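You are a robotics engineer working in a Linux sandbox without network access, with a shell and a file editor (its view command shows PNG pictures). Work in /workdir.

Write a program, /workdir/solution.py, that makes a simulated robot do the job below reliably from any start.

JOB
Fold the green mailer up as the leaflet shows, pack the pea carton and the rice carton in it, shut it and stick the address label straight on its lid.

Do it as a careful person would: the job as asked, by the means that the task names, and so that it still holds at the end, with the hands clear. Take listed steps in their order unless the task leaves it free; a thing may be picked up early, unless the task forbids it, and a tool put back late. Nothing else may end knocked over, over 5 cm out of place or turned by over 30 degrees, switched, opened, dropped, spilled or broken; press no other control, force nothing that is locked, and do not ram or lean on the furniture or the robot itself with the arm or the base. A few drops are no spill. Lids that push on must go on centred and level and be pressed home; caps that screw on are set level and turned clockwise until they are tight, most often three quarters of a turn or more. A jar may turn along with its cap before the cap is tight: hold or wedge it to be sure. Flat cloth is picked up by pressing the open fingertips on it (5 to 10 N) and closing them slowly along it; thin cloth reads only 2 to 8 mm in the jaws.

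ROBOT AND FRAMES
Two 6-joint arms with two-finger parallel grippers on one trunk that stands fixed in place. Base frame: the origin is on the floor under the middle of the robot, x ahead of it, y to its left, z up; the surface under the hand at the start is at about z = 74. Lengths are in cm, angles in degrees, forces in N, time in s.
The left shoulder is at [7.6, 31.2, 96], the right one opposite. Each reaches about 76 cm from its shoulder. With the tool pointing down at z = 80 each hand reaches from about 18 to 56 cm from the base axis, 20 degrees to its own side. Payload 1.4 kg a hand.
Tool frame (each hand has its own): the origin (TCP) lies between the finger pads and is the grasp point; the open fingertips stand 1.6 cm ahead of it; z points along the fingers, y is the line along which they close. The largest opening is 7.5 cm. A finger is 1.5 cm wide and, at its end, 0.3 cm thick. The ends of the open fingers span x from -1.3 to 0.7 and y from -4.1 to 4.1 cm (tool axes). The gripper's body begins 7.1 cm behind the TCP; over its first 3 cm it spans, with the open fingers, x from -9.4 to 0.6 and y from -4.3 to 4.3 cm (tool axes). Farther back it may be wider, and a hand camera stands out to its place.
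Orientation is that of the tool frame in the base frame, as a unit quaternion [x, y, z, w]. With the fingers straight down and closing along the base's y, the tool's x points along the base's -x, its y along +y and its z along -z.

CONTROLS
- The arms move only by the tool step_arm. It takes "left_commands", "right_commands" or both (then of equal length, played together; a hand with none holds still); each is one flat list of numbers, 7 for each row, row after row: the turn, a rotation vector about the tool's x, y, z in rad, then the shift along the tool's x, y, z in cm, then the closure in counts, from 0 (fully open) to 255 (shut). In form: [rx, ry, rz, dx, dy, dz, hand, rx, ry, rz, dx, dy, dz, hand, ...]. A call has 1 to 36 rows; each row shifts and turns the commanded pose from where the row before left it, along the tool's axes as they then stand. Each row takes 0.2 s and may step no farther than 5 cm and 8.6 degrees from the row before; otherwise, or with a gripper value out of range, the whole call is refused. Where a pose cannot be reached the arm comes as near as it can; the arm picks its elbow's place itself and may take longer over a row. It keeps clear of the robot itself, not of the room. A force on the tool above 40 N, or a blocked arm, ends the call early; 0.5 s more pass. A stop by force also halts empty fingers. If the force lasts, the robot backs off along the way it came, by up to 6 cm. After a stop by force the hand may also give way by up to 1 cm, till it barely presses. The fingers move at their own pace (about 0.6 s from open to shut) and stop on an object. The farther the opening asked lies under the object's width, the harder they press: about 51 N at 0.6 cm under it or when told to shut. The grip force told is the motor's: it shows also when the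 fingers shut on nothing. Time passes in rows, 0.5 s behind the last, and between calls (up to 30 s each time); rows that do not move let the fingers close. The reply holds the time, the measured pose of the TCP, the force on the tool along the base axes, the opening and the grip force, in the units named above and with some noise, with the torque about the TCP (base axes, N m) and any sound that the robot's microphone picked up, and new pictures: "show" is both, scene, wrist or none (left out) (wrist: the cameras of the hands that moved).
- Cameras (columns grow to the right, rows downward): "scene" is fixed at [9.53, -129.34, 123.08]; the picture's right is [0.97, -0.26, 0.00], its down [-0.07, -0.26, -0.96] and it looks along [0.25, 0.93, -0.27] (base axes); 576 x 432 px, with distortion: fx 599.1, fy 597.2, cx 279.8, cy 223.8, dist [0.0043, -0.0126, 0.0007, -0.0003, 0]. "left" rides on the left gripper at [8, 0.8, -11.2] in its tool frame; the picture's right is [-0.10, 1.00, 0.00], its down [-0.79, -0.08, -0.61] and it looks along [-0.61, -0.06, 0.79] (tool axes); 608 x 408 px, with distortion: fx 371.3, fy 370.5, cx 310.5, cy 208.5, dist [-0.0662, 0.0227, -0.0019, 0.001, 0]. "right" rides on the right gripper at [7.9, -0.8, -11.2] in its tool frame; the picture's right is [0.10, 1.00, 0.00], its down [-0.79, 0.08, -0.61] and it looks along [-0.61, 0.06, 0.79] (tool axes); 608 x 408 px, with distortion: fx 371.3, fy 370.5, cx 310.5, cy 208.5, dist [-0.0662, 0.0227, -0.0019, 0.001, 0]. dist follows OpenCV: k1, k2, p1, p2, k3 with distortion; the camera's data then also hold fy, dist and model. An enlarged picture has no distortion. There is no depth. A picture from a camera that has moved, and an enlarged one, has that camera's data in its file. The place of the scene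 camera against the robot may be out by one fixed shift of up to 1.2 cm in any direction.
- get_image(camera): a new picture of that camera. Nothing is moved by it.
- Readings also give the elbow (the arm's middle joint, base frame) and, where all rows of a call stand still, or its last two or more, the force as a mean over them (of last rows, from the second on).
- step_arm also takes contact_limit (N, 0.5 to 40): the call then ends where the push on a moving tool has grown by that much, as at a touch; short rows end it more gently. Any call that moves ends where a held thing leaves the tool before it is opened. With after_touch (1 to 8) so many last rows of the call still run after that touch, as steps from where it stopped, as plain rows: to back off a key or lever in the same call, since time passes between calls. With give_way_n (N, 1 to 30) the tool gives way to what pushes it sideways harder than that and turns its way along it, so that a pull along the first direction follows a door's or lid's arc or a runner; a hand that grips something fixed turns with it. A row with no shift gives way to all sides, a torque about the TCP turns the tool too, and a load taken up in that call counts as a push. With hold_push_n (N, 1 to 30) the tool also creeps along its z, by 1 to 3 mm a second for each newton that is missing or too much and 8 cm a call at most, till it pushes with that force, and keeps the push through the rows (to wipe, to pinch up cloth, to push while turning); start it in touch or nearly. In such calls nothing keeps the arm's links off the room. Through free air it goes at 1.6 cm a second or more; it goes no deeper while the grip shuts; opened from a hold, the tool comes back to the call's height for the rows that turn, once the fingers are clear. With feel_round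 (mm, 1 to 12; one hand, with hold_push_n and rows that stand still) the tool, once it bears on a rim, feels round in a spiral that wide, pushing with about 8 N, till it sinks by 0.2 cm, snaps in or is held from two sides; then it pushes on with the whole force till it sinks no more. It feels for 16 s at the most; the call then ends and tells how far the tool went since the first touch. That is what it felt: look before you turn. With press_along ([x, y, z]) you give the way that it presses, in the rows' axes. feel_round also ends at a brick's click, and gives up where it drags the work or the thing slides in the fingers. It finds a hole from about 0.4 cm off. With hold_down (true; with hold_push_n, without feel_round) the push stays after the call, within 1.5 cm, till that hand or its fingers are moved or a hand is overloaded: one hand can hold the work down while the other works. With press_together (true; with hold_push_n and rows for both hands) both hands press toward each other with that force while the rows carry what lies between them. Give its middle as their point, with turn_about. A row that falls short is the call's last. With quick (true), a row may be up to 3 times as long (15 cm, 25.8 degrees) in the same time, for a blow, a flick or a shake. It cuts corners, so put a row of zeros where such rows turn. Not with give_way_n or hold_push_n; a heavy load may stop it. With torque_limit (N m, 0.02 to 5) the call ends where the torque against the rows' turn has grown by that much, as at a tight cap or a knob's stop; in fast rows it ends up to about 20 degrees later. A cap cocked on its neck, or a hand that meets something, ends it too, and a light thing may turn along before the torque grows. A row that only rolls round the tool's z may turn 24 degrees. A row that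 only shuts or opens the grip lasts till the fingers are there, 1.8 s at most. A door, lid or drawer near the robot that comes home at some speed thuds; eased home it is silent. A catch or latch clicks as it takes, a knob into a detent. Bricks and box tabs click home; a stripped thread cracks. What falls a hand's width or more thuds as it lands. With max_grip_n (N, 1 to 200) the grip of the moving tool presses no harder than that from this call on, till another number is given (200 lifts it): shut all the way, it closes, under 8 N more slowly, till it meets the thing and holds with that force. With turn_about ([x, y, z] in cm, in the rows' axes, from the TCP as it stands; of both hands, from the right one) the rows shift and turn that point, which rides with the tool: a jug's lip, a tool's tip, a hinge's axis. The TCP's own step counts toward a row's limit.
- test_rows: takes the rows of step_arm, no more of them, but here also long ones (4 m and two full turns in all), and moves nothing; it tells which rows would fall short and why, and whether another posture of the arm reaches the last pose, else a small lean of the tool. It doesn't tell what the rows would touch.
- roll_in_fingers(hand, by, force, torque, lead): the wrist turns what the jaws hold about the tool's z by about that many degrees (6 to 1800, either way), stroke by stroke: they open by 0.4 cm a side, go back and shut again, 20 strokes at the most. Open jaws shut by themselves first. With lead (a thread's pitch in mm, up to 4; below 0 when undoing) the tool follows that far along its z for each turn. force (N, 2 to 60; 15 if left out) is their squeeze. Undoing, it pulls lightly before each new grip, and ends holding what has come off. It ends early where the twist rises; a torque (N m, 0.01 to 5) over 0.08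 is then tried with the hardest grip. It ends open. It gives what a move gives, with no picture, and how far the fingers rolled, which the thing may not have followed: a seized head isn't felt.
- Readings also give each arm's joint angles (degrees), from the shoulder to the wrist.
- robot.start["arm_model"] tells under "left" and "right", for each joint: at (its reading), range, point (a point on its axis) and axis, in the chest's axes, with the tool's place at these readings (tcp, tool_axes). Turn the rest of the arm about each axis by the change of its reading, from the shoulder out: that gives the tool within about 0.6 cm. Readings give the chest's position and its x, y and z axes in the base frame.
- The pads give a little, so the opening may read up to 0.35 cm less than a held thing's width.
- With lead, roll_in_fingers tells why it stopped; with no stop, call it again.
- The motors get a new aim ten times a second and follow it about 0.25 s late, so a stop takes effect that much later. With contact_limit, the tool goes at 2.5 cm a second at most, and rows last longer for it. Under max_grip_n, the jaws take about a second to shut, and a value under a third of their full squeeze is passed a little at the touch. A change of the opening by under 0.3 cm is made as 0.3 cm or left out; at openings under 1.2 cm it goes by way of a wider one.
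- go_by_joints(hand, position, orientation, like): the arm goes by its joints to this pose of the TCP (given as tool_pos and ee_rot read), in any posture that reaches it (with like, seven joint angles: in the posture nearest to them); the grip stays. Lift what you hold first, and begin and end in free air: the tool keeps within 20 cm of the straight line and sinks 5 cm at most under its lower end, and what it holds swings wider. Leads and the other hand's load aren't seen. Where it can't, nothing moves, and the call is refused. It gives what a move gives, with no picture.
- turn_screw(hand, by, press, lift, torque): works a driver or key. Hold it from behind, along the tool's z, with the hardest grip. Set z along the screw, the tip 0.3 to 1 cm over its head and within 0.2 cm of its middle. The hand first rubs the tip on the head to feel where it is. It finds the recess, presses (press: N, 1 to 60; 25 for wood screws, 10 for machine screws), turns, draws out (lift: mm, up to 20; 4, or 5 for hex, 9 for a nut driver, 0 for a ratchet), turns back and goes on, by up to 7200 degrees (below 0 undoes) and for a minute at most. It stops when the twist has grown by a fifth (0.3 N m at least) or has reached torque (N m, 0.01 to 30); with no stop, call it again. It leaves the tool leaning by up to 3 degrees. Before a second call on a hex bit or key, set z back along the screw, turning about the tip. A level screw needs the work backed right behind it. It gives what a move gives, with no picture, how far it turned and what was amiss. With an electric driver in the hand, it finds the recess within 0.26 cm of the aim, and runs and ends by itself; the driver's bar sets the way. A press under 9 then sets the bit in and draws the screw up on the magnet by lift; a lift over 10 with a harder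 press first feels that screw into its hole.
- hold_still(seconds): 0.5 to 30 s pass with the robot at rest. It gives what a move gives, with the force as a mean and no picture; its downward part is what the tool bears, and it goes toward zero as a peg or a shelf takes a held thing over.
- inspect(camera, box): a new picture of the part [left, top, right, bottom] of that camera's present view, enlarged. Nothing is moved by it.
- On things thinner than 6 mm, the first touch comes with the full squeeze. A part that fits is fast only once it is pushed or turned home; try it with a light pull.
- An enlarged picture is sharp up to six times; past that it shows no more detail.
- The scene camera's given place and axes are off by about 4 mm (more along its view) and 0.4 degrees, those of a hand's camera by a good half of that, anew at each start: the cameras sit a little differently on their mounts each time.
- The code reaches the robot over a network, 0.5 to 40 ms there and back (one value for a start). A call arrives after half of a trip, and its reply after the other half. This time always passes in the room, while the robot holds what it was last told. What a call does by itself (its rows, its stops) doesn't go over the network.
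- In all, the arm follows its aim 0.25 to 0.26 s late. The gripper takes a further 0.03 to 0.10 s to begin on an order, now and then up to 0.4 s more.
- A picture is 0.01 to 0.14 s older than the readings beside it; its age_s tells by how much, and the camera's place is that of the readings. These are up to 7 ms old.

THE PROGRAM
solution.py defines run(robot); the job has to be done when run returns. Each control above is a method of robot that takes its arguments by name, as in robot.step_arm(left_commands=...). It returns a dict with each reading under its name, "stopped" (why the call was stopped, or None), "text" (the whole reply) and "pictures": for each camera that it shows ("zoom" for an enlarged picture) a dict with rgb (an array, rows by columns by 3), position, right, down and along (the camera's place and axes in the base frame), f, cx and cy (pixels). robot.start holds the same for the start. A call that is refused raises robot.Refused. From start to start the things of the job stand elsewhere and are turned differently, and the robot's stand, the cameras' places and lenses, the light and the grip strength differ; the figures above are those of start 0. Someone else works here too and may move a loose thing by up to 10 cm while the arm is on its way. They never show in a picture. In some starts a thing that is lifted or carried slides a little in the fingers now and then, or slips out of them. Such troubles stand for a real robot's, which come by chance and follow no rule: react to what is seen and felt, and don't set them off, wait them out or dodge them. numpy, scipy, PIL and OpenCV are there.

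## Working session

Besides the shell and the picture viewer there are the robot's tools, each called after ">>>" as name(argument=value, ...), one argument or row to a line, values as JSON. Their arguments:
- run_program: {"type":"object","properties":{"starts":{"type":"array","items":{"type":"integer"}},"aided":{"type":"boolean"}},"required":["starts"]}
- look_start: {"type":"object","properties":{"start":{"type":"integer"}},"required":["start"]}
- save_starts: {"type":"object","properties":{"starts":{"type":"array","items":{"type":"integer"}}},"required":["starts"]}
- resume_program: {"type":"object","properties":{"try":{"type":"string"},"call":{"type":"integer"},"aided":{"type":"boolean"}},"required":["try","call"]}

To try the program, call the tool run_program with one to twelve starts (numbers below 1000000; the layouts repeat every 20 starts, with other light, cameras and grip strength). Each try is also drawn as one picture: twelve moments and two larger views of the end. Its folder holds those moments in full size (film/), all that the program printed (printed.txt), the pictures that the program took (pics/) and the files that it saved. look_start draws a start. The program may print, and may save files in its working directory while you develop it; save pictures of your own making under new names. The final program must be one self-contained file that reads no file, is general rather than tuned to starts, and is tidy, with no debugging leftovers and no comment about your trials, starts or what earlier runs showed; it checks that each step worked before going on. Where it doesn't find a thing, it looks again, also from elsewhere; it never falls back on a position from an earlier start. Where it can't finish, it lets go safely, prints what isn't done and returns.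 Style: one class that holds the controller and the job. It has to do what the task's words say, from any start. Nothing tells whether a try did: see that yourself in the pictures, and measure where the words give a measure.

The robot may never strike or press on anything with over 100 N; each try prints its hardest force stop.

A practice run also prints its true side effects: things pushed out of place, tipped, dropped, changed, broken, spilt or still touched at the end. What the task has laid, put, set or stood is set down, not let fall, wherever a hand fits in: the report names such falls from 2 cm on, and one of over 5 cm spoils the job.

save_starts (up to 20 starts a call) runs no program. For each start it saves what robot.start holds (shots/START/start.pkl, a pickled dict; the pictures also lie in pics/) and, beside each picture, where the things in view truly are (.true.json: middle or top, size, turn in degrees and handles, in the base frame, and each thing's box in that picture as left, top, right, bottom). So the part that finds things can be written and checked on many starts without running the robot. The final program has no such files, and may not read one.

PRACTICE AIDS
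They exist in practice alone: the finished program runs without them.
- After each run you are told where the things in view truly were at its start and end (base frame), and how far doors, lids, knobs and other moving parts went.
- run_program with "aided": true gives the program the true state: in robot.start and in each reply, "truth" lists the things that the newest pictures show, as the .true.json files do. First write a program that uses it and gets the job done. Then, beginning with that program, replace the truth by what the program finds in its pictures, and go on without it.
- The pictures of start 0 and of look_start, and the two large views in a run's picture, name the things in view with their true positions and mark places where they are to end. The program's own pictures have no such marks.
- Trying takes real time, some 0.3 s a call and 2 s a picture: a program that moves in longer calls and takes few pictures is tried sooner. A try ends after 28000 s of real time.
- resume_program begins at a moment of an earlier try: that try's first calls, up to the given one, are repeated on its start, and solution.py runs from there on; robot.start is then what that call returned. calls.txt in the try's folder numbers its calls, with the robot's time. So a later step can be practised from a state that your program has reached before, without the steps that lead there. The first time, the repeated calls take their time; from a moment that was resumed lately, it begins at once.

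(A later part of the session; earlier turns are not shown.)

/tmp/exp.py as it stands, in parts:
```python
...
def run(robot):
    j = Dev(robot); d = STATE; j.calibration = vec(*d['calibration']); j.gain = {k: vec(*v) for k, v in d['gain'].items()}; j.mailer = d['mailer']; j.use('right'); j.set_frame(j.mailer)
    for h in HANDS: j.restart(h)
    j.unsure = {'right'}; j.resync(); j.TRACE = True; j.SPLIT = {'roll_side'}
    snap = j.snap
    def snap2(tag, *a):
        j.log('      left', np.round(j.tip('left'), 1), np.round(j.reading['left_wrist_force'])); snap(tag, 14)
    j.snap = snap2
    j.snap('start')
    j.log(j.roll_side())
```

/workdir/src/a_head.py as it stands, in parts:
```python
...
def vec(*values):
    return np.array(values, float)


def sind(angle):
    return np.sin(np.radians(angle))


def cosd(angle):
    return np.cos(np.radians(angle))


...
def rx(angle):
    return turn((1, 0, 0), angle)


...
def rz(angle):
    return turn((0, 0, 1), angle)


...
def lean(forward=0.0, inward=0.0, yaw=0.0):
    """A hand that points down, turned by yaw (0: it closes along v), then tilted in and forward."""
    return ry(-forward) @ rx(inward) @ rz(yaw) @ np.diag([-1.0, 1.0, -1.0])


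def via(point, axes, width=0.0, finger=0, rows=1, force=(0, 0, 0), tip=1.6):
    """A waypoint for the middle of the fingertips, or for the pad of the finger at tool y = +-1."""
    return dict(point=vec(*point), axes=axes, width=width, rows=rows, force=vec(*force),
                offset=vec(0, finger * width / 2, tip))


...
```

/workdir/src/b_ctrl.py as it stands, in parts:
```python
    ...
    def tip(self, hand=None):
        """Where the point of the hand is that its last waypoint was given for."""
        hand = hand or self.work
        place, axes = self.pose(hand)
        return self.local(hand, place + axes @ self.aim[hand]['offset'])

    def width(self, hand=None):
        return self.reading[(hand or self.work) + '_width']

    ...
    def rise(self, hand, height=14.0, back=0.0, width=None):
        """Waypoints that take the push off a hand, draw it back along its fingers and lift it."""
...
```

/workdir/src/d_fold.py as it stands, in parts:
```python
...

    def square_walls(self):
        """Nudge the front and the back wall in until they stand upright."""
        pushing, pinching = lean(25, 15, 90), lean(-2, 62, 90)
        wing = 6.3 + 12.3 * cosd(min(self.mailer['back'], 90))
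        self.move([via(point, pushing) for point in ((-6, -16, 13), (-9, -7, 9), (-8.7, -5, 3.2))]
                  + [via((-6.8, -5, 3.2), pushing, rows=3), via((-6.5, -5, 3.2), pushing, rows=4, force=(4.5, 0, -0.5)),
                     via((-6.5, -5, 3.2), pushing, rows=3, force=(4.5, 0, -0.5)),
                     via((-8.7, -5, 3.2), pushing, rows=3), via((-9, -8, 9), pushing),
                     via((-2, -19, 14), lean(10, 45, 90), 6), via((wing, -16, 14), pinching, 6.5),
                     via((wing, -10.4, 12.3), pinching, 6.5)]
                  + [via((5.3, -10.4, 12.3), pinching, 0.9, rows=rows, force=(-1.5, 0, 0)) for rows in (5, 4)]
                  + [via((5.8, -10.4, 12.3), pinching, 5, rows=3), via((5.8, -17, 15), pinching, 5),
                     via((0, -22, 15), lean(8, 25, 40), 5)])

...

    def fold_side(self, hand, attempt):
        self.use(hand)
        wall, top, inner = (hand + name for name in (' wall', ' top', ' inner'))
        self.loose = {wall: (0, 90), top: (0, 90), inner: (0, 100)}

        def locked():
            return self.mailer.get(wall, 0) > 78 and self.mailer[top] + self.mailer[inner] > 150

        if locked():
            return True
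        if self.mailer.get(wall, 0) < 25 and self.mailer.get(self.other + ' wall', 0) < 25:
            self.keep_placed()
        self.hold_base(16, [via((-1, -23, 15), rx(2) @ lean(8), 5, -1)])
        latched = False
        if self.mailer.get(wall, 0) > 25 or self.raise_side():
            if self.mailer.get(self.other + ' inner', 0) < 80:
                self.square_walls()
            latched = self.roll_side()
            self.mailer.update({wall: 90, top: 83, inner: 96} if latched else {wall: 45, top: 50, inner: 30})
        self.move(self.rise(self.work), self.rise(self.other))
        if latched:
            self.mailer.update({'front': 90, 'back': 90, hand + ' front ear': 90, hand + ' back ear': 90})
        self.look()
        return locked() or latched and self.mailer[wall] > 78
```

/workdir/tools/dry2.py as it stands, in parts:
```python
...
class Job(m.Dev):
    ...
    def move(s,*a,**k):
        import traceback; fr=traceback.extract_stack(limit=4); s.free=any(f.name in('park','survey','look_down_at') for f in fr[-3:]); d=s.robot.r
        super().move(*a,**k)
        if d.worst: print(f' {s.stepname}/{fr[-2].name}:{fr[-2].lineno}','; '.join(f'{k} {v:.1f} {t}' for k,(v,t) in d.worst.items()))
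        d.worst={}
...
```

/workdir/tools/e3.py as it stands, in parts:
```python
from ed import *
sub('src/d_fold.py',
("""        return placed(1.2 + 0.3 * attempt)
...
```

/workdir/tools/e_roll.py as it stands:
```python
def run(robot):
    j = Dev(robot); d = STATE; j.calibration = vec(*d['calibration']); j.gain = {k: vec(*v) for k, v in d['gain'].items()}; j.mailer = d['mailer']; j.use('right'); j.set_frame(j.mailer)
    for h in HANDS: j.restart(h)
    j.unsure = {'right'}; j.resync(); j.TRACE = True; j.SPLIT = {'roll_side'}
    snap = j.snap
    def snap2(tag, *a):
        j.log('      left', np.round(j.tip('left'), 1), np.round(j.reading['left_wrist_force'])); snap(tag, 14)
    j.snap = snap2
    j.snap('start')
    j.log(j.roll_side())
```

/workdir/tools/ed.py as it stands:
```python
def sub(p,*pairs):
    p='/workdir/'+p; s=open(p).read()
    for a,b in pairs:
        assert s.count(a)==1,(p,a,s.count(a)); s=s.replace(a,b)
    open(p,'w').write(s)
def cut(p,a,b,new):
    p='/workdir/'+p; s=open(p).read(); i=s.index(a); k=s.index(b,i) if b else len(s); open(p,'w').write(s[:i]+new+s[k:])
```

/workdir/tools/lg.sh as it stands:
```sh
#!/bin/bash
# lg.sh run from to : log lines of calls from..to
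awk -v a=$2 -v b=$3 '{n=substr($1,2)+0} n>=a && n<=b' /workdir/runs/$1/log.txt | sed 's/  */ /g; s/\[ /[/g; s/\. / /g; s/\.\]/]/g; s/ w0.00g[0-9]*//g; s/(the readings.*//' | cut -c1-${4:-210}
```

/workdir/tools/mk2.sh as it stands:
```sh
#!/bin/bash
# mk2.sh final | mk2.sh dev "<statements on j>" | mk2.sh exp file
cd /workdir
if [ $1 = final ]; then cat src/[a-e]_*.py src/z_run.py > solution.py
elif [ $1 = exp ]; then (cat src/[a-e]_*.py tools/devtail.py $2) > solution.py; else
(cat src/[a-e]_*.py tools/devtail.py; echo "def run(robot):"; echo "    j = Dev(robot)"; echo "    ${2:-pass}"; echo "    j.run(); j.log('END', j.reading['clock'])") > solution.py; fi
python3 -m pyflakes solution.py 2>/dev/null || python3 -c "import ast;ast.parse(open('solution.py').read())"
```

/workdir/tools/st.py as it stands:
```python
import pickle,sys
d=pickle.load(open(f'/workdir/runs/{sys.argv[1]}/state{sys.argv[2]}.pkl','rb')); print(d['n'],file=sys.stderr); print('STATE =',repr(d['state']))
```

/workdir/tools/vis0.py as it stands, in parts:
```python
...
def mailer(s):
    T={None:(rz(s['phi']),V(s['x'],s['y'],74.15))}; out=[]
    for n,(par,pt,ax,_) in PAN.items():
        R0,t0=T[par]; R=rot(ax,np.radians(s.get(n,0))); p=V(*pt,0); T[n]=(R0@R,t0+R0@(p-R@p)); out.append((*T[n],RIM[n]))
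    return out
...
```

View /workdir/runs/086_start116/sheet0.jpg

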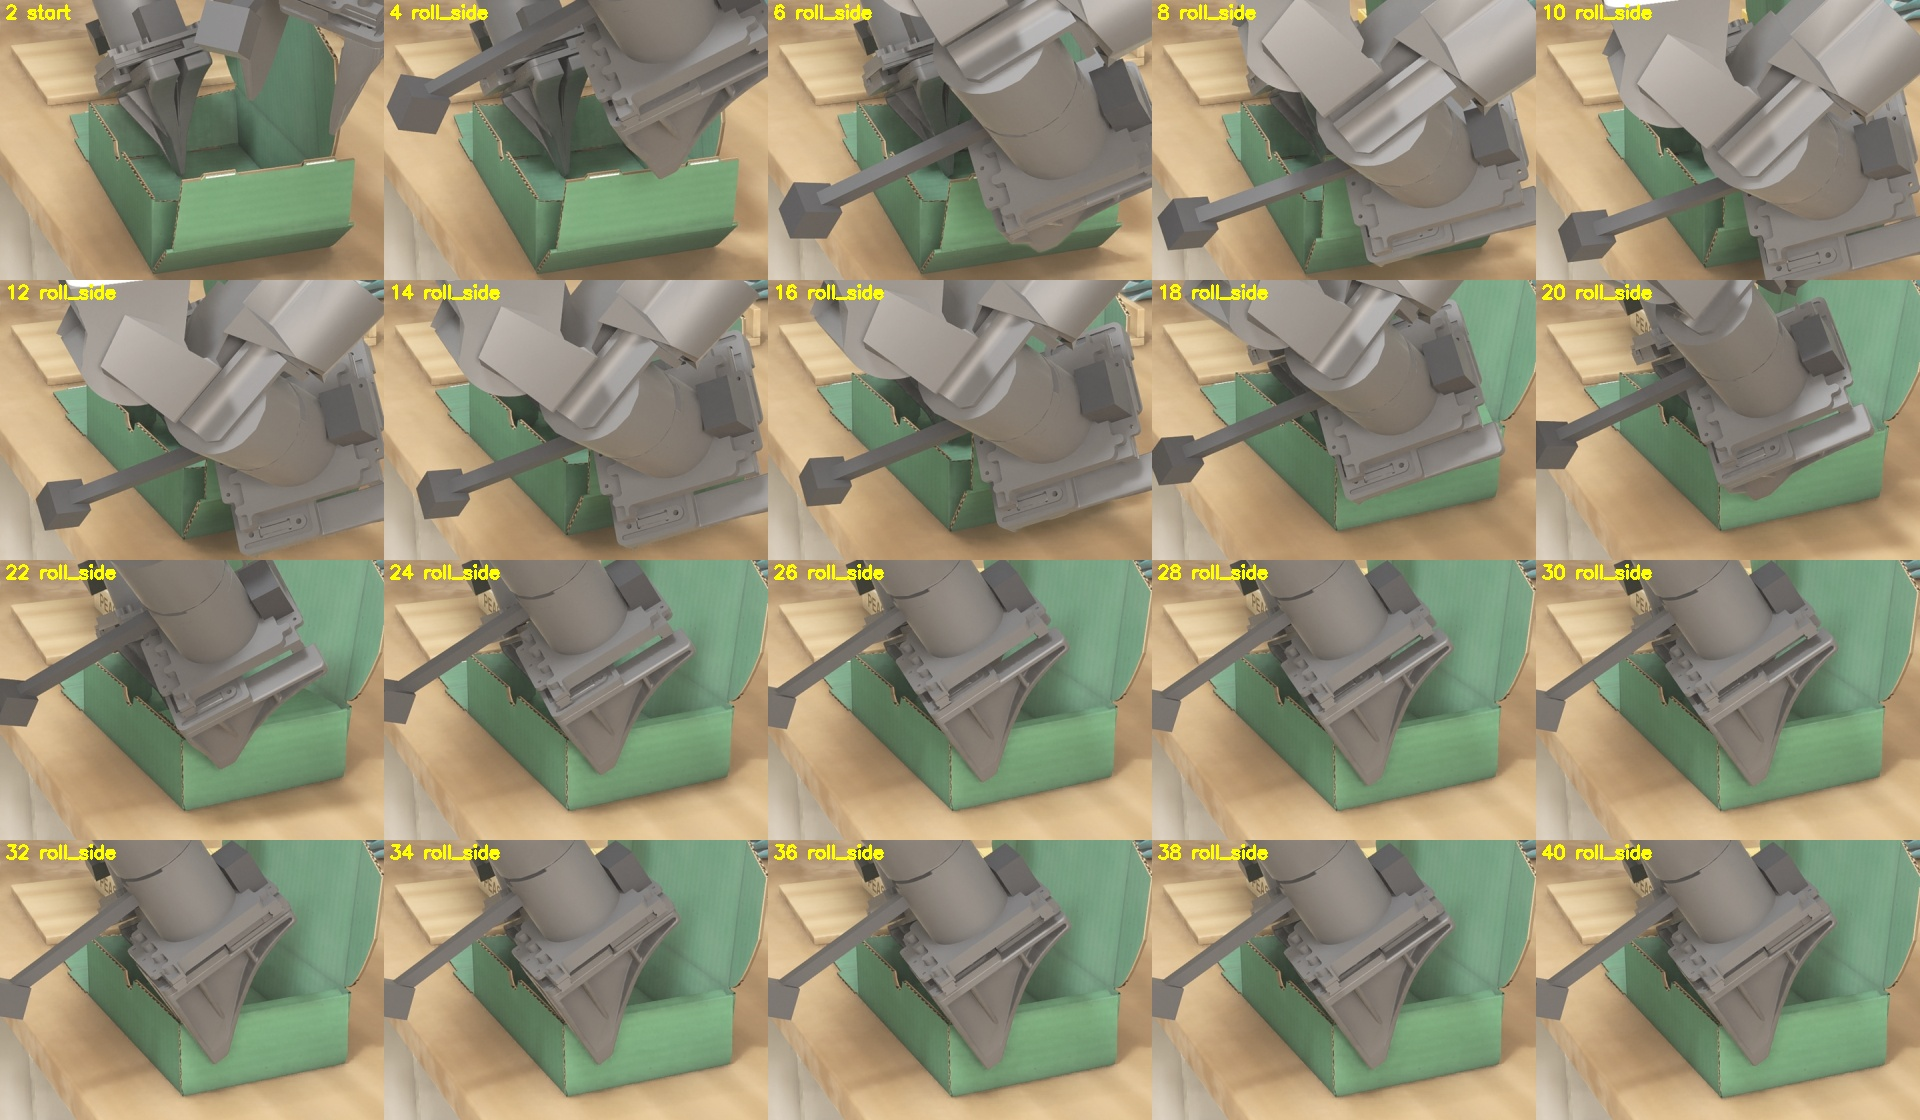

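```bash
cd /workdir; tools/lg.sh 085_start112 205 234 170 | cut -c1-170; python3 - <<'E'
import sys; sys.path.insert(0,'tools')
from ed import *
cut('src/d_fold.py','    def square_walls(self):','    def fold_side(self','''    def square_front(self):
        """Nudge the front wall in until it stands upright."""
        pushing = lean(25, 15, 90)
        self.move([via(point, pushing) for point in ((-6, -16, 13), (-9, -7, 9), (-8.7, -5, 3.2))]
                  + [via((-6.8, -5, 3.2), pushing, rows=3), via((-6.5, -5, 3.2), pushing, rows=4, force=(4.5, 0, -0.5)),
                     via((-6.5, -5, 3.2), pushing, rows=3, force=(4.5, 0, -0.5)),
                     via((-8.7, -5, 3.2), pushing, rows=3), via((-9, -8, 9), pushing)])

    def square_back(self):
        """Stand the back wall upright by the lid's wing, and bend that wing out of the side's way."""
        pinching = lean(-2, 62, 90)
        bending, wing = rz(24) @ pinching, 6.3 + 12.3 * cosd(min(self.mailer['back'], 90))
        self.move([via((-2, -19, 14), lean(10, 45, 90), 6), via((wing, -16, 14), pinching, 6.5),
                   via((wing, -10.4, 12.3), pinching, 6.5), via((6, -10.4, 12.3), pinching, 0.9, rows=5),
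                   via((6.2, -10.6, 12.3), bending, 0.5, rows=4), via((6.2, -10.6, 12.3), bending, 0.5, rows=4),
                   via((6.4, -10.6, 12.3), bending, 5, rows=3), via((7.5, -17, 15), rz(10) @ pinching, 5),
                   via((0, -22, 15), lean(8, 25, 40), 5)])

    def roll_side(self):
        """One finger stands the outer wall up, the other rolls the inner wall over and down into its slots."""
        def inner(v, z, inward, width, force=0.0):
            return via((-1, v, z), rx(inward) @ lean(30), width, 1, 2, (0, force, 0))

        def outer(angle, inward, width, radius, force, down=0.0, rows=2):
            normal = vec(0, sind(angle), cosd(angle))
            point = vec(-1, -10.3, 0) + radius * vec(0, -cosd(angle), sind(angle)) - 0.3 * normal
            return via(point, rx(inward) @ lean(30), width, -1, rows, force * normal - (0, 0, down))

        def astride(z, width=0.0, down=0.0, rows=3):
            return via((-1, -10, z), lean(30), width, rows=rows, force=(0, 0, -down))

        self.move([inner(-19.5, 12, 25, 2), inner(-19.3, 7.2, 35, 2), inner(-14.5, 7.2, 48, 4, 1),
                   inner(-11.5, 7.2, 52, 6, 2), outer(42, 52, 6, 3.7, 3), outer(62, 52, 5.8, 3.5, 4),
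                   outer(76, 50, 5.3, 3.4, 5), outer(88, 46, 4.8, 3.4, 4, 1)]
                  + [outer(88, *step, 3, 3, 3) for step in ((33, 4, 3.4), (15, 3.5, 3.3), (0, 3.1, 3.1))])
        if self.tip()[2] > 4.4 or self.width() > 3.6:
            self.move([via((-1, -10.45, 4), lean(30), 5, -1, 3), via((-1, -10.45, 11), lean(30), 5, -1, 4)])
            return False
        self.heard = ''
        self.move([outer(90, 0, width, z, 2, down) for width, z, down in
                   ((2.5, 2.5, 4), (1.9, 1.9, 5), (1.3, 1.3, 7), (0.3, 0.8, 10))] + [astride(1)])
        # Squeezed lightly, the pads slide down the outer wall and drag the inner one's tabs into their slots.
        shut = self.width()
        for squeeze in (0.1, 0.2, 0.03, 0.14):
            if 'click' in self.heard or shut > 1.6 or True:
                break
            self.move([astride(1.8, 1.7, rows=1), astride(1.8, 1.7), astride(1.8, shut - squeeze, rows=1),
                       astride(1.8, shut - squeeze)])
            self.move([astride(0.5, shut - squeeze, 20), astride(0.5, shut - squeeze, 20),
                       astride(1.2, shut - squeeze)])
        self.move([astride(z, shut + 1.6, rows=rows) for z, rows in ((1.2, 1), (1.5, 3), (9, 3))])
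        return 'click' in self.heard

''')
sub('src/d_fold.py',("""                self.square_walls()
""","""                self.square_front()
            self.square_back()
"""))
E
sed -i 's/j.log(j.roll_side())/j.square_back(); j.log(j.roll_side())/; s/{.roll_side.}/{"roll_side", "square_back"}/; s/j.log(.      left.*wrist_force.\])); //' tools/e_roll.py
(python3 tools/st.py 085_start116 6_0; cat tools/e_roll.py) > /tmp/exp.py; tools/mk2.sh exp /tmp/exp.py; cat tools/e_roll.py | tail -6
```

```text
[205] raise_side L[-1.1 -19.1 1.5] d[-0.1 -0.1 0.1] F[3 -1 1] w4.89g0 a0 
[206] raise_side L[-1.3 -17.5 2.6] d[-0.3 -0.2 -0 ] F[-1 -2 -2] a1 
[207] raise_side L[-0.9 -19.9 7.2] d[0.1 -0.1 0.2] F[0 1 -4] w5.00g0 a0 
[209] LOOK True err 0.28 -0.12 0.5 b=0 || true fw=88 bw=89 lbe=89? lfe=87 lG=3? rbe=90 rfe=90 rw=90 rt=80 ri=99 | 47.0 -2.1 -1
[210] raise_side L[-0.7 -16.9 1.1] d[0.3 4.6 1.1] F[-3 0 1] w5.00g0 a9 
[211] raise_side L[-1.1 -15.5 4.2] d[-0.1 4.9 0.5] F[6 1 -2] w5.00g0 a9 
[212] raise_side L[-1 -19.1 1.4] d[-0 -0.1 0.1] F[0 -1 2] w5.00g0 a0 >> lfe=70
[213] raise_side L[-1.1 -17.4 2.7] d[-0.1 -0.2 0.1] F[1 0 -5] a0 
[214] raise_side L[-1 -19.9 7.2] d[-0 -0.1 0.1] F[0 1 -3] w4.97g0 a0 
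[216] LOOK True err 0.26 -0.04 0.2 b=0 || true fw=89 bw=89 lbe=89? lfe=70 rbe=90 rfe=90 rw=90 rt=80 ri=99 | 47.1 -2.2 -1
[217] raise_side L[-0.8 -19.5 0.4] d[0.2 2 0.4] F[3 -4 1] w4.97g0 a4 
[218] raise_side L[-2.2 -18 2.6] d[-1.2 2.5 -1.1] F[4 -3 -4] w4.94g0 a6 >> yaw=-2 tilt=5
[219] STOP stopped in row 3 (right hand): the force on the tool passed its limit at 40 N 
[220] move R[-0.7 -4.5 0.3] d[0 -0.5 -0 ] F[-3 -1 19] a1 >> y=-3.9 tilt=0 lfe=75
[221] move L[-0.7 -18.5 1.1] d[0.3 0.5 -0.2] F[3 -1 0] w4.97g0 a1 
[221] raise_side L[-0.7 -18.5 1.1] d[0.3 0.5 -0.2] F[3 -1 0] w4.97g0 a1 
[222] raise_side L[-1 -16.9 2.2] d[0 0.3 -0.4] F[0 0 -2] a1 
[223] raise_side L[-0.6 -19.4 6.9] d[0.4 0.4 -0.2] F[0 2 -3] w5.00g0 a1 
[225] LOOK True err 0.15 -0.08 -0.2 b=0 || true fw=89 bw=90 lbe=89? lfe=78 rbe=90 rfe=90? rw=90 rt=80 ri=99 | 47.0 -3.9 -1
[226] raise_side L[-1 -20.7 0.3] d[0 0.8 0.3] F[-4 -11 2] w5.08g4 a2 
[227] raise_side L[-1 -19.7 3.7] d[0 0.8 -0 ] F[4 -8 1] w5.08g4 a2 >> lt=18 li=20
[228] raise_side L[-0.8 -18.4 1.1] d[0.2 0.6 -0.2] F[0 -1 3] w5.00g0 a1 >> lt=5 li=38
[229] raise_side L[-1.3 -16.8 2.1] d[-0.3 0.5 -0.5] F[-2 0 0] w0.19g57 a2 >> lw=6 li=46
[230] raise_side L[-1.2 -10.5 7.6] d[-0.2 -0.4 -0.8] F[0 -4 -2] w0.19g57 a1 >> lfe=89 lw=82 li=18 lG=82
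[232] raise_side L[-0.7 -14.4 12.6] d[0.3 0.5 -0 ] F[1 0 -2] w4.00g0 a1 >> li=33 lG=55
[233] roll_side L[-0.9 -9.7 1.5] d[0.1 0.9 -0.5] F[-1 -5 4] w3.19g3 a2 >> lw=90 lt=12 li=135
[234] roll_side L[-0.7 -9.7 1.5] d[0.3 0.3 -0.3] F[3 3 -1] w0.84g46 a1 >> lt=56 li=123
    snap = j.snap
    def snap2(tag, *a):
        snap(tag, 14)
    j.snap = snap2
    j.snap('start')
    j.square_back(); j.log(j.roll_side())156
```

>>> resume_program(
  try="085_start116",
  call=172,
  aided=true,
)

```text
start 116: the program ran to its end; ended at 397 s after 58 calls; force stops 0; side effects: parcel is still touched; picture: runs/087_start116/film.png
truly, at the start (base frame, cm): green mailer middle [42.4, -5.4, 74.1], turned -112.0 degrees; pea carton middle [46.8, 26.4, 76.3], turned -91.0 degrees; green mailer inside top [42.8, -5.5, 74.3], turned -112.0 degrees; rice carton middle [57.8, 25.7, 76.3], turned -98.0 degrees; address label middle [42.6, -47.6, 82.4], turned -83.0 degrees; green mailer right wall top middle [36.4, -20.2, 74.1], turned to 0.0 degrees (shut 90.0, open 0.0); green mailer right inner wall middle [35.3, -22.9, 74.1], turned to 0.0 degrees (shut 90.0, open 0.0); green mailer right outer wall middle [37.5, -17.4, 74.1], turned to 0.0 degrees (shut 90.0, open 0.0); green mailer left front ear middle [39.2, 9.7, 74.1], turned to -0.0 degrees (shut 90.0, open 0.0); green mailer right front ear middle [29.6, -13.8, 74.1], turned to -0.0 degrees (shut 90.0, open 0.0); green mailer right back ear middle [45.7, -20.4, 74.1], turned to 0.0 degrees (shut 90.0, open 0.0); green mailer front wall middle [34.3, -2.0, 74.1], turned to 0.0 degrees (shut 90.0, open 0.0); green mailer left outer wall middle [47.4, 6.7, 74.1], turned to 0.0 degrees (shut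 90.0, open 0.0); green mailer left wall top middle [48.5, 9.4, 74.1], turned to 0.0 degrees (shut 90.0, open 0.0); green mailer left inner wall middle [49.6, 12.1, 74.1], turned to 0.0 degrees (shut 90.0, open 0.0); green mailer back wall middle [50.6, -8.7, 74.1], turned to -0.0 degrees (shut 90.0, open 0.0)
truly, at the end (base frame, cm): green mailer middle [40.2, -6.9, 74.1], turned -96.0 degrees; pea carton middle [46.8, 26.4, 76.3], turned -91.0 degrees; green mailer inside top [40.6, -7.0, 74.3], turned -96.0 degrees; address label middle [42.6, -47.6, 82.4], turned -83.0 degrees; green mailer right inner wall middle [39.0, -18.2, 80.3], turned to 59.3 degrees (shut 90.0, open 0.0); green mailer left front ear middle [37.8, 3.4, 76.6], turned to 88.2 degrees (shut 90.0, open 0.0); green mailer left back ear middle [44.7, 2.6, 76.8], turned to 91.1 degrees (shut 90.0, open 0.0); green mailer right wall top middle [38.8, -20.5, 78.6], turned to 40.0 degrees (shut 90.0, open 0.0); green mailer front wall middle [34.1, -6.3, 76.8], turned to 91.4 degrees (shut 90.0, open 0.0); green mailer right front ear middle [35.8, -16.6, 76.6], turned to 89.4 degrees (shut 90.0, open 0.0); green mailer left outer wall middle [41.5, 6.0, 74.2], turned to 0.3 degrees (shut 90.0, open 0.0); green mailer back wall middle [46.4, -7.6, 76.8], turned to 86.8 degrees (shut 90.0, open 0.0); green mailer right lid wing middle [45.9, -18.7, 85.6], turned to -1.0 degrees (shut 90.0, open 0.0); green mailer right outer wall middle [39.0, -18.9, 76.2], turned to 51.4 degrees (shut 90.0, open 0.0); green mailer left wall top middle [41.7, 9.0, 74.2], turned to -0.2 degrees (shut 90.0, open 0.0); green mailer lid middle [47.0, -7.6, 85.4], turned to -0.5 degrees (shut 90.0, open 0.0)
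truly, parts that move: green mailer right wall top turns from 90 (shut) to 0 (open) degrees: 0 at the start, 0 to 74.7 on the way, 40 at the end; green mailer right inner wall turns from 90 (shut) to 0 (open) degrees: 0 at the start, 0 to 109.9 on the way, 59.3 at the end; green mailer right outer wall turns from 90 (shut) to 0 (open) degrees: 0 at the start, 0 to 90.5 on the way, 51.4 at the end; green mailer left front ear turns from 90 (shut) to 0 (open) degrees: -0 at the start, -0 to 88.3 on the way, 88.2 at the end; green mailer right front ear turns from 90 (shut) to 0 (open) degrees: -0 at the start, -0 to 90.1 on the way, 89.4 at the end; green mailer right back ear turns from 90 (shut) to 0 (open) degrees: 0 at the start, 0 to 0 on the way, 0 at the end; green mailer front wall turns from 90 (shut) to 0 (open) degrees: 0 at the start, 0 to 92.2 on the way, 91.4 at the end; green mailer left outer wall turns from 90 (shut) to 0 (open) degrees: 0 at the start, 0 to 0.3 on the way, 0.3 at the end
```

```bash
cd /workdir; tools/lg.sh 087_start116 0 90 140 | sed 's/roll_side//'
```

```text
[2] >> x=40.1 y=-7.0 yaw=-6 lfe=88 lbe=91 fw=92 bw=92 ri=4 rt=28 rfe=89
[3] square_back R[-1.9 -19 14.1] d[0.1 -0 0.1] F[2 0 0] w5.95g0 a0 
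[5] square_back R[7.3 -16.2 14 ] d[0.2 -0.2 -0 ] F[-8 3 0] w6.54g0 a1 
[7] square_back R[7.1 -10.3 12.1] d[0 0.1 -0.2] F[5 -2 -1] w6.54g0 a0 >> rw=41
[9] square_back R[5.9 -10.3 12.1] d[-0.1 0.1 -0.2] F[5 -1 -1] w0.98g0 a0 
[11] square_back R[6.7 -10.4 12.4] d[0.5 0.2 0.1] F[4 -2 1] w0.73g3 a9 >> bw=87 rG=-6
[13] square_back R[6.6 -10.4 12.4] d[0.4 0.2 0.1] F[-3 0 0] w0.53g2 a9 
[15] square_back R[6.5 -10.5 12.3] d[0.1 0.1 -0 ] F[-5 0 0] w4.97g0 a9 >> rG=-1
[17] square_back R[7.4 -17 14.8] d[-0.1 -0 -0.2] F[-1 2 -1] w4.97g0 a5 
[19] square_back R[0.1 -22 15 ] d[0.1 0 -0 ] F[2 -2 1] w4.97g0 a0 
[21]  R[-0.9 -19.6 12.1] d[0.1 -0.1 0.1] F[5 -2 0] w1.99g0 a0 
[23]  R[-1.1 -19.4 7.2] d[-0.1 -0.1 -0 ] F[-1 1 2] w1.99g0 a0 
[25]  R[-1.1 -14.3 7.2] d[-0.1 0.2 0 ] F[0 -1 3] w3.99g0 a0 >> rt=34 rw=50
[27]  R[-1.2 -11.2 7.3] d[-0.2 0.3 0.1] F[0 -3 4] w5.98g0 a1 >> rw=73
[29]  R[-0.9 -12.5 3 ] d[0.1 0.7 0.7] F[1 -3 3] w5.98g0 a2 >> rt=38 rw=86
[31]  R[-1 -11.1 4.1] d[-0 1.1 1.2] F[0 -2 -1] w5.71g0 a4 
[33]  R[-1.2 -10.4 4.2] d[-0.2 1 1 ] F[0 -5 -3] w5.28g1 a3 >> rw=90
[35]  R[-0.9 -10.3 3.9] d[0.1 0.4 0.5] F[-2 -5 -1] w4.72g0 a1 >> ri=10 rt=53
[37]  R[-0.9 -10.3 3.9] d[0.1 0.4 0.5] F[1 -4 -2] w3.95g0 a1 >> ri=18 rt=68
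[39]  R[-0.9 -10.1 3.9] d[0.1 0.6 0.6] F[-4 -5 5] w3.46g2 a1 >> ri=46
[41]  R[-0.7 -10 3.4] d[0.3 0.7 0.4] F[-3 -5 6] w3.08g2 a2 >> ri=68
[43]  R[-0.8 -10.1 2.7] d[0.2 0.5 0.2] F[0 0 5] w2.48g2 a1 >> ri=81 rt=73
[45]  R[-1 -10.2 1.9] d[0 0.4 -0 ] F[1 0 4] w1.85g2 a1 >> ri=93
[47]  R[-1 -10 1.4] d[-0 0.6 0.1] F[-3 -2 10] w1.33g7 a1 >> ri=104
[49]  R[-1 -9.8 1.3] d[-0 0.8 0.5] F[0 2 17] w0.88g43 a1 >> ri=110
[51]  R[-0.9 -9.7 1.5] d[0.1 0.3 0.5] F[-1 -1 -2] w0.84g43 a1 
[53]  R[-0.7 -9.5 1.6] d[0.3 0.5 0.4] F[-1 0 -1] w2.45g1 a1 >> ri=101 rt=65
[55]  R[-0.6 -9.5 1.8] d[0.4 0.5 0.3] F[0 0 -3] w2.45g0 a1 
[57]  R[-0.9 -10 9.2] d[0.1 0 0.2] F[0 -1 -2] w2.45g0 a0 >> ri=59 rt=40 rw=51
[58] False
```

```bash
cd /workdir; python3 - <<'E'
import sys; sys.path.insert(0,'tools')
from ed import *
cut('src/d_fold.py',"        self.move([outer(90, 0, width, z, 2, down) for width, z, down in","    def fold_side(self",'''        self.move([outer(90, 0, width, z, 2, 3) for width, z in ((2.4, 2.6), (1.7, 2.3))])
        # Squeezed lightly, the pads slide down the outer wall and drag the inner one's tabs into their slots.
        for squeeze in (10, 14, 18, 22, 26):
            self.move([astride(2.3, 1.7, rows=2), astride(2.3, rows=1), astride(2.3, rows=6)], grip=squeeze)
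            if self.width() > 1.6:
                break
            self.move([astride(1, down=24, rows=5), astride(1, down=24)])
            self.move([astride(1.3), astride(1.3, 1.7, rows=2)])
            if 'click' in self.heard:
                break
        self.move([astride(z, max(self.width(), 1.7) + 0.8, rows=rows) for z, rows in ((1.5, 2), (9, 3))], grip=200)
        return 'click' in self.heard

''')
E
sed -i 's/j.SPLIT = .*/j.SPLIT = set()/' tools/e_roll.py
(python3 tools/st.py 085_start116 6_0; cat tools/e_roll.py) > /tmp/exp.py; tools/mk2.sh exp /tmp/exp.py
```

```text
156
```

>>> resume_program(
  try="085_start116",
  call=172,
  aided=true,
)

```text
start 116: the program ran to its end; ended at 416 s after 22 calls; force stops 0; side effects: parcel is still touched; picture: runs/088_start116/film.png
truly, at the start (base frame, cm): green mailer middle [42.4, -5.4, 74.1], turned -112.0 degrees; pea carton middle [46.8, 26.4, 76.3], turned -91.0 degrees; green mailer inside top [42.8, -5.5, 74.3], turned -112.0 degrees; rice carton middle [57.8, 25.7, 76.3], turned -98.0 degrees; address label middle [42.6, -47.6, 82.4], turned -83.0 degrees; green mailer right wall top middle [36.4, -20.2, 74.1], turned to 0.0 degrees (shut 90.0, open 0.0); green mailer right inner wall middle [35.3, -22.9, 74.1], turned to 0.0 degrees (shut 90.0, open 0.0); green mailer right outer wall middle [37.5, -17.4, 74.1], turned to 0.0 degrees (shut 90.0, open 0.0); green mailer left front ear middle [39.2, 9.7, 74.1], turned to -0.0 degrees (shut 90.0, open 0.0); green mailer right front ear middle [29.6, -13.8, 74.1], turned to -0.0 degrees (shut 90.0, open 0.0); green mailer right back ear middle [45.7, -20.4, 74.1], turned to 0.0 degrees (shut 90.0, open 0.0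); green mailer front wall middle [34.3, -2.0, 74.1], turned to 0.0 degrees (shut 90.0, open 0.0); green mailer left outer wall middle [47.4, 6.7, 74.1], turned to 0.0 degrees (shut 90.0, open 0.0); green mailer left wall top middle [48.5, 9.4, 74.1], turned to 0.0 degrees (shut 90.0, open 0.0); green mailer left inner wall middle [49.6, 12.1, 74.1], turned to 0.0 degrees (shut 90.0, open 0.0); green mailer back wall middle [50.6, -8.7, 74.1], turned to -0.0 degrees (shut 90.0, open 0.0)
truly, at the end (base frame, cm): green mailer middle [40.1, -7.0, 74.1], turned -96.0 degrees; pea carton middle [46.8, 26.4, 76.3], turned -91.0 degrees; green mailer inside top [40.5, -7.1, 74.3], turned -96.0 degrees; address label middle [42.6, -47.6, 82.4], turned -83.0 degrees; green mailer right inner wall middle [39.0, -18.0, 79.8], turned to 69.0 degrees (shut 90.0, open 0.0); green mailer left front ear middle [37.8, 3.4, 76.6], turned to 88.2 degrees (shut 90.0, open 0.0); green mailer left back ear middle [44.7, 2.5, 76.8], turned to 91.1 degrees (shut 90.0, open 0.0); green mailer right wall top middle [38.7, -20.5, 78.7], turned to 40.8 degrees (shut 90.0, open 0.0); green mailer front wall middle [34.1, -6.4, 76.8], turned to 91.2 degrees (shut 90.0, open 0.0); green mailer right front ear middle [35.7, -16.6, 76.6], turned to 89.3 degrees (shut 90.0, open 0.0); green mailer left outer wall middle [41.5, 5.9, 74.2], turned to 0.4 degrees (shut 90.0, open 0.0); green mailer back wall middle [46.4, -7.7, 76.8], turned to 86.6 degrees (shut 90.0, open 0.0); green mailer right outer wall middle [38.9, -18.9, 76.3], turned to 52.0 degrees (shut 90.0, open 0.0); green mailer right lid wing middle [45.9, -18.8, 85.6], turned to -0.8 degrees (shut 90.0, open 0.0); green mailer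 left wall top middle [41.8, 8.9, 74.2], turned to -0.2 degrees (shut 90.0, open 0.0); green mailer lid middle [47.0, -7.7, 85.4], turned to -0.6 degrees (shut 90.0, open 0.0)
truly, parts that move: green mailer right wall top turns from 90 (shut) to 0 (open) degrees: 0 at the start, 0 to 72.7 on the way, 40.8 at the end; green mailer right inner wall turns from 90 (shut) to 0 (open) degrees: 0 at the start, 0 to 115.9 on the way, 69 at the end; green mailer right outer wall turns from 90 (shut) to 0 (open) degrees: 0 at the start, 0 to 90.3 on the way, 52 at the end; green mailer left front ear turns from 90 (shut) to 0 (open) degrees: -0 at the start, -0 to 88.3 on the way, 88.2 at the end; green mailer right front ear turns from 90 (shut) to 0 (open) degrees: -0 at the start, -0 to 89.8 on the way, 89.3 at the end; green mailer right back ear turns from 90 (shut) to 0 (open) degrees: 0 at the start, 0 to 0 on the way, 0 at the end; green mailer front wall turns from 90 (shut) to 0 (open) degrees: 0 at the start, 0 to 92.2 on the way, 91.2 at the end; green mailer left outer wall turns from 90 (shut) to 0 (open) degrees: 0 at the start, 0 to 0.4 on the way, 0.4 at the end
```

```bash
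cd /workdir; tools/lg.sh 088_start116 0 90 140 | sed 's/roll_side//'
```

```text
[2] >> x=40.1 y=-7.0 yaw=-6 lfe=88 lbe=91 fw=92 bw=92 ri=4 rt=28 rfe=89
[4] square_back R[0 -22 15] d[0 -0 -0] F[5 -1 1] w5.04g0 a0 >> bw=88 rw=41
[5]  R[-0.6 -10 3.5] d[0.4 0.7 0.5] F[-4 -6 4] w3.11g2 a2 >> ri=68 rt=68 rw=90
[6]  R[-0.6 -10.1 2.5] d[0.4 0.5 0.2] F[0 0 5] w1.61g2 a1 >> ri=98
[7]  R[-0.5 -9.8 2.5] d[0.5 0.2 0.2] F[3 4 -2] w0.88g29 a1 >> ri=111
[8]  R[-1.2 -9.9 1.8] d[-0.2 0.1 0.8] F[-6 -3 31] w0.88g29 a0 
[9]  R[-0.2 -9.5 2.3] d[0.8 0.5 1 ] F[-3 0 3] w1.68g1 a2 >> ri=104 rt=64
[10]  R[-0.3 -9.8 2.5] d[0.7 0.2 0.2] F[1 1 1] w0.91g10 a1 >> ri=114
[11]  R[-1.2 -9.9 0.4] d[-0.2 0.1 -0.6] F[2 2 14] w0.91g12 a1 >> ri=108 rt=73
[12]  R[-0.5 -9.7 1.2] d[0.5 0.3 -0.1] F[2 1 -4] w1.71g1 a1 >> rt=65
[13]  R[-0.5 -9.8 2.5] d[0.5 0.2 0.2] F[1 0 1] w0.84g34 a1 >> ri=116
[14]  R[-1.2 -10 1.8] d[-0.2 -0 0.8] F[-6 -1 31] w0.84g34 a1 
[15]  R[-0.3 -9.5 2.4] d[0.7 0.5 1.1] F[-2 0 3] w1.71g0 a2 >> ri=106 rt=61
[16]  R[-0.4 -9.8 2.5] d[0.6 0.2 0.2] F[2 1 0] w0.88g19 a1 >> ri=110 rt=70
[17]  R[-1 -9.9 1.3] d[0 0.1 0.3] F[-1 0 23] w0.91g21 a0 
[18]  R[-0.3 -9.6 1.7] d[0.7 0.4 0.4] F[0 1 -2] w1.71g0 a1 >> ri=106 rt=64
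[19]  R[-0.5 -9.8 2.5] d[0.5 0.2 0.2] F[1 1 0] w0.84g33 a1 >> ri=116
[20]  R[-1.2 -10 1.8] d[-0.2 0 0.8] F[-5 -3 31] w0.84g33 a1 
[21]  R[-0.2 -9.5 2.3] d[0.8 0.5 1 ] F[-2 -1 2] w1.71g1 a2 >> ri=107
[22]  R[-0.9 -9.9 9.2] d[0.1 0.1 0.2] F[0 0 -2] w2.52g0 a0 >> ri=69 rt=41 rw=52
[22] False
```

```bash
cd /workdir; python3 - <<'E'
import sys; sys.path.insert(0,'tools')
from ed import *
cut('src/d_fold.py',"        self.move([outer(90, 0, width, z, 2, 3) for width, z in","    def fold_side(self",'''        self.move([outer(90, 0, 2.2, 3.6, 2), astride(3.8, rows=4), astride(3.8)])
        for angle in (6, 12, 18, 24):
            self.move([via(vec(-1, -10.45, 5.6) + rx(-angle) @ vec(0, 0.45, -1.8), rx(-angle) @ lean(30), rows=3,
                           force=(0, 0, -5))])
            if 'click' in self.heard:
                break
        self.move([astride(3.8), astride(3.8, 2.5, rows=2), astride(3.8, 2.5, rows=2), astride(9, 2.5)])
        return 'click' in self.heard

''')
E
sed -i 's/j.SPLIT = .*/j.SPLIT = set(); j.SNAP = {"roll_side"}/' tools/e_roll.py
(python3 tools/st.py 085_start116 6_0; cat tools/e_roll.py) > /tmp/exp.py; tools/mk2.sh exp /tmp/exp.py
```

```text
156
```

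>>> resume_program(
  try="085_start116",
  call=172,
  aided=true,
)

```text
start 116: the program ran to its end; ended at 388 s after 19 calls; force stops 0; side effects: none; picture: runs/089_start116/film.png
truly, at the start (base frame, cm): green mailer middle [42.4, -5.4, 74.1], turned -112.0 degrees; pea carton middle [46.8, 26.4, 76.3], turned -91.0 degrees; green mailer inside top [42.8, -5.5, 74.3], turned -112.0 degrees; rice carton middle [57.8, 25.7, 76.3], turned -98.0 degrees; address label middle [42.6, -47.6, 82.4], turned -83.0 degrees; green mailer right wall top middle [36.4, -20.2, 74.1], turned to 0.0 degrees (shut 90.0, open 0.0); green mailer right inner wall middle [35.3, -22.9, 74.1], turned to 0.0 degrees (shut 90.0, open 0.0); green mailer right outer wall middle [37.5, -17.4, 74.1], turned to 0.0 degrees (shut 90.0, open 0.0); green mailer left front ear middle [39.2, 9.7, 74.1], turned to -0.0 degrees (shut 90.0, open 0.0); green mailer right front ear middle [29.6, -13.8, 74.1], turned to -0.0 degrees (shut 90.0, open 0.0); green mailer right back ear middle [45.7, -20.4, 74.1], turned to 0.0 degrees (shut 90.0, open 0.0); green mailer front wall middle [34.3, -2.0, 74.1], turned to 0.0 degrees (shut 90.0, open 0.0); green mailer left outer wall middle [47.4, 6.7, 74.1], turned to 0.0 degrees (shut 90.0, open 0.0); green mailer left wall top middle [48.5, 9.4, 74.1], turned to 0.0 degrees (shut 90.0, open 0.0); green mailer left inner wall middle [49.6, 12.1, 74.1], turned to 0.0 degrees (shut 90.0, open 0.0); green mailer back wall middle [50.6, -8.7, 74.1], turned to -0.0 degrees (shut 90.0, open 0.0)
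truly, at the end (base frame, cm): green mailer middle [39.4, -7.7, 74.1], turned -95.0 degrees; pea carton middle [46.8, 26.4, 76.3], turned -91.0 degrees; green mailer inside top [39.8, -7.7, 74.3], turned -95.0 degrees; address label middle [42.6, -47.6, 82.4], turned -83.0 degrees; green mailer right inner wall middle [38.3, -18.9, 80.1], turned to 62.5 degrees (shut 90.0, open 0.0); green mailer left back ear middle [43.9, 1.9, 76.8], turned to 90.8 degrees (shut 90.0, open 0.0); green mailer left front ear middle [37.0, 2.7, 76.6], turned to 87.9 degrees (shut 90.0, open 0.0); green mailer right wall top middle [38.1, -21.2, 78.7], turned to 40.5 degrees (shut 90.0, open 0.0); green mailer back wall middle [45.7, -8.3, 76.8], turned to 87.0 degrees (shut 90.0, open 0.0); green mailer front wall middle [33.3, -7.1, 76.8], turned to 91.4 degrees (shut 90.0, open 0.0); green mailer right front ear middle [35.1, -17.4, 76.6], turned to 89.1 degrees (shut 90.0, open 0.0); green mailer left outer wall middle [40.6, 5.2, 74.2], turned to 0.8 degrees (shut 90.0, open 0.0); green mailer right lid wing middle [45.2, -19.4, 85.6], turned to -0.8 degrees (shut 90.0, open 0.0); green mailer right outer wall middle [38.3, -19.6, 76.3], turned to 51.9 degrees (shut 90.0, open 0.0); green mailer left wall top middle [40.9, 8.2, 74.2], turned to 1.0 degrees (shut 90.0, open 0.0); green mailer lid middle [46.2, -8.3, 85.4], turned to -0.5 degrees (shut 90.0, open 0.0)
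truly, parts that move: green mailer right wall top turns from 90 (shut) to 0 (open) degrees: 0 at the start, 0 to 74.3 on the way, 40.5 at the end; green mailer right inner wall turns from 90 (shut) to 0 (open) degrees: 0 at the start, 0 to 110 on the way, 62.5 at the end; green mailer right outer wall turns from 90 (shut) to 0 (open) degrees: 0 at the start, 0 to 90.5 on the way, 51.9 at the end; green mailer left front ear turns from 90 (shut) to 0 (open) degrees: -0 at the start, -0 to 88.3 on the way, 87.9 at the end; green mailer right front ear turns from 90 (shut) to 0 (open) degrees: -0 at the start, -0 to 90 on the way, 89.1 at the end; green mailer right back ear turns from 90 (shut) to 0 (open) degrees: 0 at the start, 0 to 0 on the way, 0 at the end; green mailer front wall turns from 90 (shut) to 0 (open) degrees: 0 at the start, 0 to 92.2 on the way, 91.4 at the end; green mailer left outer wall turns from 90 (shut) to 0 (open) degrees: 0 at the start, 0 to 0.9 on the way, 0.8 at the end
```

```bash
cd /workdir; tools/lg.sh 089_start116 0 90 140 | sed 's/roll_side//'
```

```text
[2] >> x=40.1 y=-7.0 yaw=-6 lfe=88 lbe=91 fw=92 bw=92 ri=4 rt=28 rfe=89
[4] square_back R[0 -22 15] d[0 -0 -0] F[5 -1 1] w5.04g0 a0 >> bw=88 rw=41
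[5] STOP stopped in row 30 (right hand): the held thing left the tool; the commanded pose is now the measured one
[6] move R[-0.7 -9.2 3.3] d[0.3 1.5 0.2] F[-1 -2 5] w3.08g1 a3 >> y=-6.1 ri=68 rt=70 rw=90
[6]  R[-0.7 -9.2 3.3] d[0.3 1.5 0.2] F[-1 -2 5] w3.08g1 a3 
[8]  R[-1.2 -9.6 3.6] d[-0.2 0.4 -0.2] F[1 2 -2] w0.84g54 a1 >> x=39.5 y=-6.7 ri=110
[10]  R[-1.1 -9.3 3.6] d[-0.1 0.9 -0.2] F[-4 -5 6] w0.88g54 a3 
[12]  R[-0.8 -8.8 3.7] d[0.2 1.6 -0 ] F[-3 -5 5] w0.94g54 a7 >> x=40.1 y=-6.0 ri=106
[14]  R[-0.8 -8.8 3.7] d[0.2 1.8 -0 ] F[-2 -4 5] w0.94g54 a13 
[16]  R[-0.8 -8.8 3.7] d[0.2 2 -0.1] F[-2 -5 5] w0.94g54 a19 
[18]  R[-1.3 -11.3 9.1] d[-0.3 -1.3 0.1] F[-1 -1 -3] w2.45g0 a12 >> x=39.4 y=-7.7 ri=62 rt=40 rw=52
[19] False
```

```bash
cd /workdir; python3 - <<'E'
import sys; sys.path.insert(0,'tools')
from ed import *
sub('src/d_fold.py',("        for angle in (6, 12, 18, 24):\n","        self.move(other=self.rise(self.other, 9) + [via((-2.5, -17, 15), lean(14, 28, 80))])\n        for angle in (6, 12, 18, 24):\n"))
E
sed -i 's/j.snap(.start.)/j.aim["left"]["width"] = 0; j.snap("start")/' tools/e_roll.py
(python3 tools/st.py 085_start116 6_0; cat tools/e_roll.py) > /tmp/exp.py; tools/mk2.sh exp /tmp/exp.py
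```

```text
156
```

>>> resume_program(
  try="085_start116",
  call=172,
  aided=true,
)

```text
start 116: the program ran to its end; ended at 388 s after 18 calls; force stops 0; side effects: parcel right side is still touched; parcel right inner is still touched; picture: runs/090_start116/film.png
truly, at the start (base frame, cm): green mailer middle [42.4, -5.4, 74.1], turned -112.0 degrees; pea carton middle [46.8, 26.4, 76.3], turned -91.0 degrees; green mailer inside top [42.8, -5.5, 74.3], turned -112.0 degrees; rice carton middle [57.8, 25.7, 76.3], turned -98.0 degrees; address label middle [42.6, -47.6, 82.4], turned -83.0 degrees; green mailer right wall top middle [36.4, -20.2, 74.1], turned to 0.0 degrees (shut 90.0, open 0.0); green mailer right inner wall middle [35.3, -22.9, 74.1], turned to 0.0 degrees (shut 90.0, open 0.0); green mailer right outer wall middle [37.5, -17.4, 74.1], turned to 0.0 degrees (shut 90.0, open 0.0); green mailer left front ear middle [39.2, 9.7, 74.1], turned to -0.0 degrees (shut 90.0, open 0.0); green mailer right front ear middle [29.6, -13.8, 74.1], turned to -0.0 degrees (shut 90.0, open 0.0); green mailer right back ear middle [45.7, -20.4, 74.1], turned to 0.0 degrees (shut 90.0, open 0.0); green mailer front wall middle [34.3, -2.0, 74.1], turned to 0.0 degrees (shut 90.0, open 0.0); green mailer left outer wall middle [47.4, 6.7, 74.1], turned to 0.0 degrees (shut 90.0, open 0.0); green mailer left wall top middle [48.5, 9.4, 74.1], turned to 0.0 degrees (shut 90.0, open 0.0); green mailer left inner wall middle [49.6, 12.1, 74.1], turned to 0.0 degrees (shut 90.0, open 0.0); green mailer back wall middle [50.6, -8.7, 74.1], turned to -0.0 degrees (shut 90.0, open 0.0)
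truly, at the end (base frame, cm): green mailer middle [38.6, -7.8, 77.5], turned -96.0 degrees; pea carton middle [46.8, 26.4, 76.3], turned -91.0 degrees; address label middle [42.6, -47.6, 82.4], turned -83.0 degrees; green mailer right wall top middle [38.9, -17.7, 84.2], turned to 52.9 degrees (shut 90.0, open 0.0); green mailer right inner wall middle [38.8, -15.8, 82.4], turned to 85.9 degrees (shut 90.0, open 0.0); green mailer right front ear middle [35.0, -17.0, 82.0], turned to 89.3 degrees (shut 90.0, open 0.0); green mailer right outer wall middle [38.2, -18.0, 81.4], turned to 84.6 degrees (shut 90.0, open 0.0); green mailer right back ear middle [41.8, -17.9, 80.5], turned to 88.9 degrees (shut 90.0, open 0.0); green mailer right lid wing middle [47.1, -18.6, 88.4], turned to -0.8 degrees (shut 90.0, open 0.0); green mailer front wall middle [33.4, -6.8, 81.5], turned to 90.9 degrees (shut 90.0, open 0.0); green mailer left front ear middle [36.9, 3.6, 79.4], turned to 71.5 degrees (shut 90.0, open 0.0); green mailer left inner wall middle [40.6, 10.9, 75.6], turned to 0.7 degrees (shut 90.0, open 0.0); green mailer back wall middle [45.4, -8.4, 78.6], turned to 86.4 degrees (shut 90.0, open 0.0); green mailer left wall top middle [40.3, 8.0, 75.8], turned to 1.0 degrees (shut 90.0, open 0.0); green mailer left outer wall middle [40.0, 5.0, 76.0], turned to 2.4 degrees (shut 90.0, open 0.0); green mailer lid middle [48.1, -7.6, 86.8], turned to -0.5 degrees (shut 90.0, open 0.0)
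truly, parts that move: green mailer right wall top turns from 90 (shut) to 0 (open) degrees: 0 at the start, 0 to 79.8 on the way, 52.9 at the end; green mailer right inner wall turns from 90 (shut) to 0 (open) degrees: 0 at the start, 0 to 112.9 on the way, 85.9 at the end; green mailer right outer wall turns from 90 (shut) to 0 (open) degrees: 0 at the start, 0 to 90.5 on the way, 84.6 at the end; green mailer left front ear turns from 90 (shut) to 0 (open) degrees: -0 at the start, -0 to 88.3 on the way, 71.5 at the end; green mailer right front ear turns from 90 (shut) to 0 (open) degrees: -0 at the start, -0 to 90 on the way, 89.3 at the end; green mailer right back ear turns from 90 (shut) to 0 (open) degrees: 0 at the start, 0 to 88.9 on the way, 88.9 at the end; green mailer front wall turns from 90 (shut) to 0 (open) degrees: 0 at the start, 0 to 92.2 on the way, 90.9 at the end; green mailer left outer wall turns from 90 (shut) to 0 (open) degrees: 0 at the start, 0 to 2.4 on the way, 2.4 at the end
```

```bash
cd /workdir; tools/lg.sh 090_start116 0 90 140 | sed 's/roll_side//'
```

```text
[2] >> x=40.1 y=-7.0 yaw=-6 lfe=88 lbe=91 fw=92 bw=92 ri=4 rt=28 rfe=89
[4] square_back R[0.1 -22 15 ] d[0.1 0 0 ] F[5 -2 1] w5.04g0 a0 >> bw=88 rw=41
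[5]  R[-0.7 -10 3.5] d[0.3 0.7 0.5] F[-4 -5 4] w3.11g2 a2 >> ri=68 rt=68 rw=90
[7]  R[-0.7 -9.9 3.6] d[0.3 0.1 -0.2] F[3 3 -1] w0.88g29 a1 >> ri=112
[9]  L[-5.1 -19 11.7] d[-2.6 -2 -3.3] F[5 1 0] a14 >> x=39.6 lfe=71
[11]  R[-1 -9.3 3.6] d[-0 0.9 -0.1] F[-2 -3 5] w0.88g54 a3 >> x=40.0 y=-6.5
[13]  R[-0.8 -8.4 3.8] d[0.2 2 0.1] F[0 -4 6] w0.94g54 a6 >> y=-5.6
[15]  R[-0.7 -8.4 3.8] d[0.3 2.2 0 ] F[-1 -5 8] w1.12g53 a7 heard: click, click >> ri=101 rt=80
[17]  R[-1 -9.8 9 ] d[-0 0.2 0 ] F[0 1 -4] w2.55g2 a1 >> x=38.6 y=-7.8 tilt=15 ri=86 rt=53 rw=85
[18] True
```

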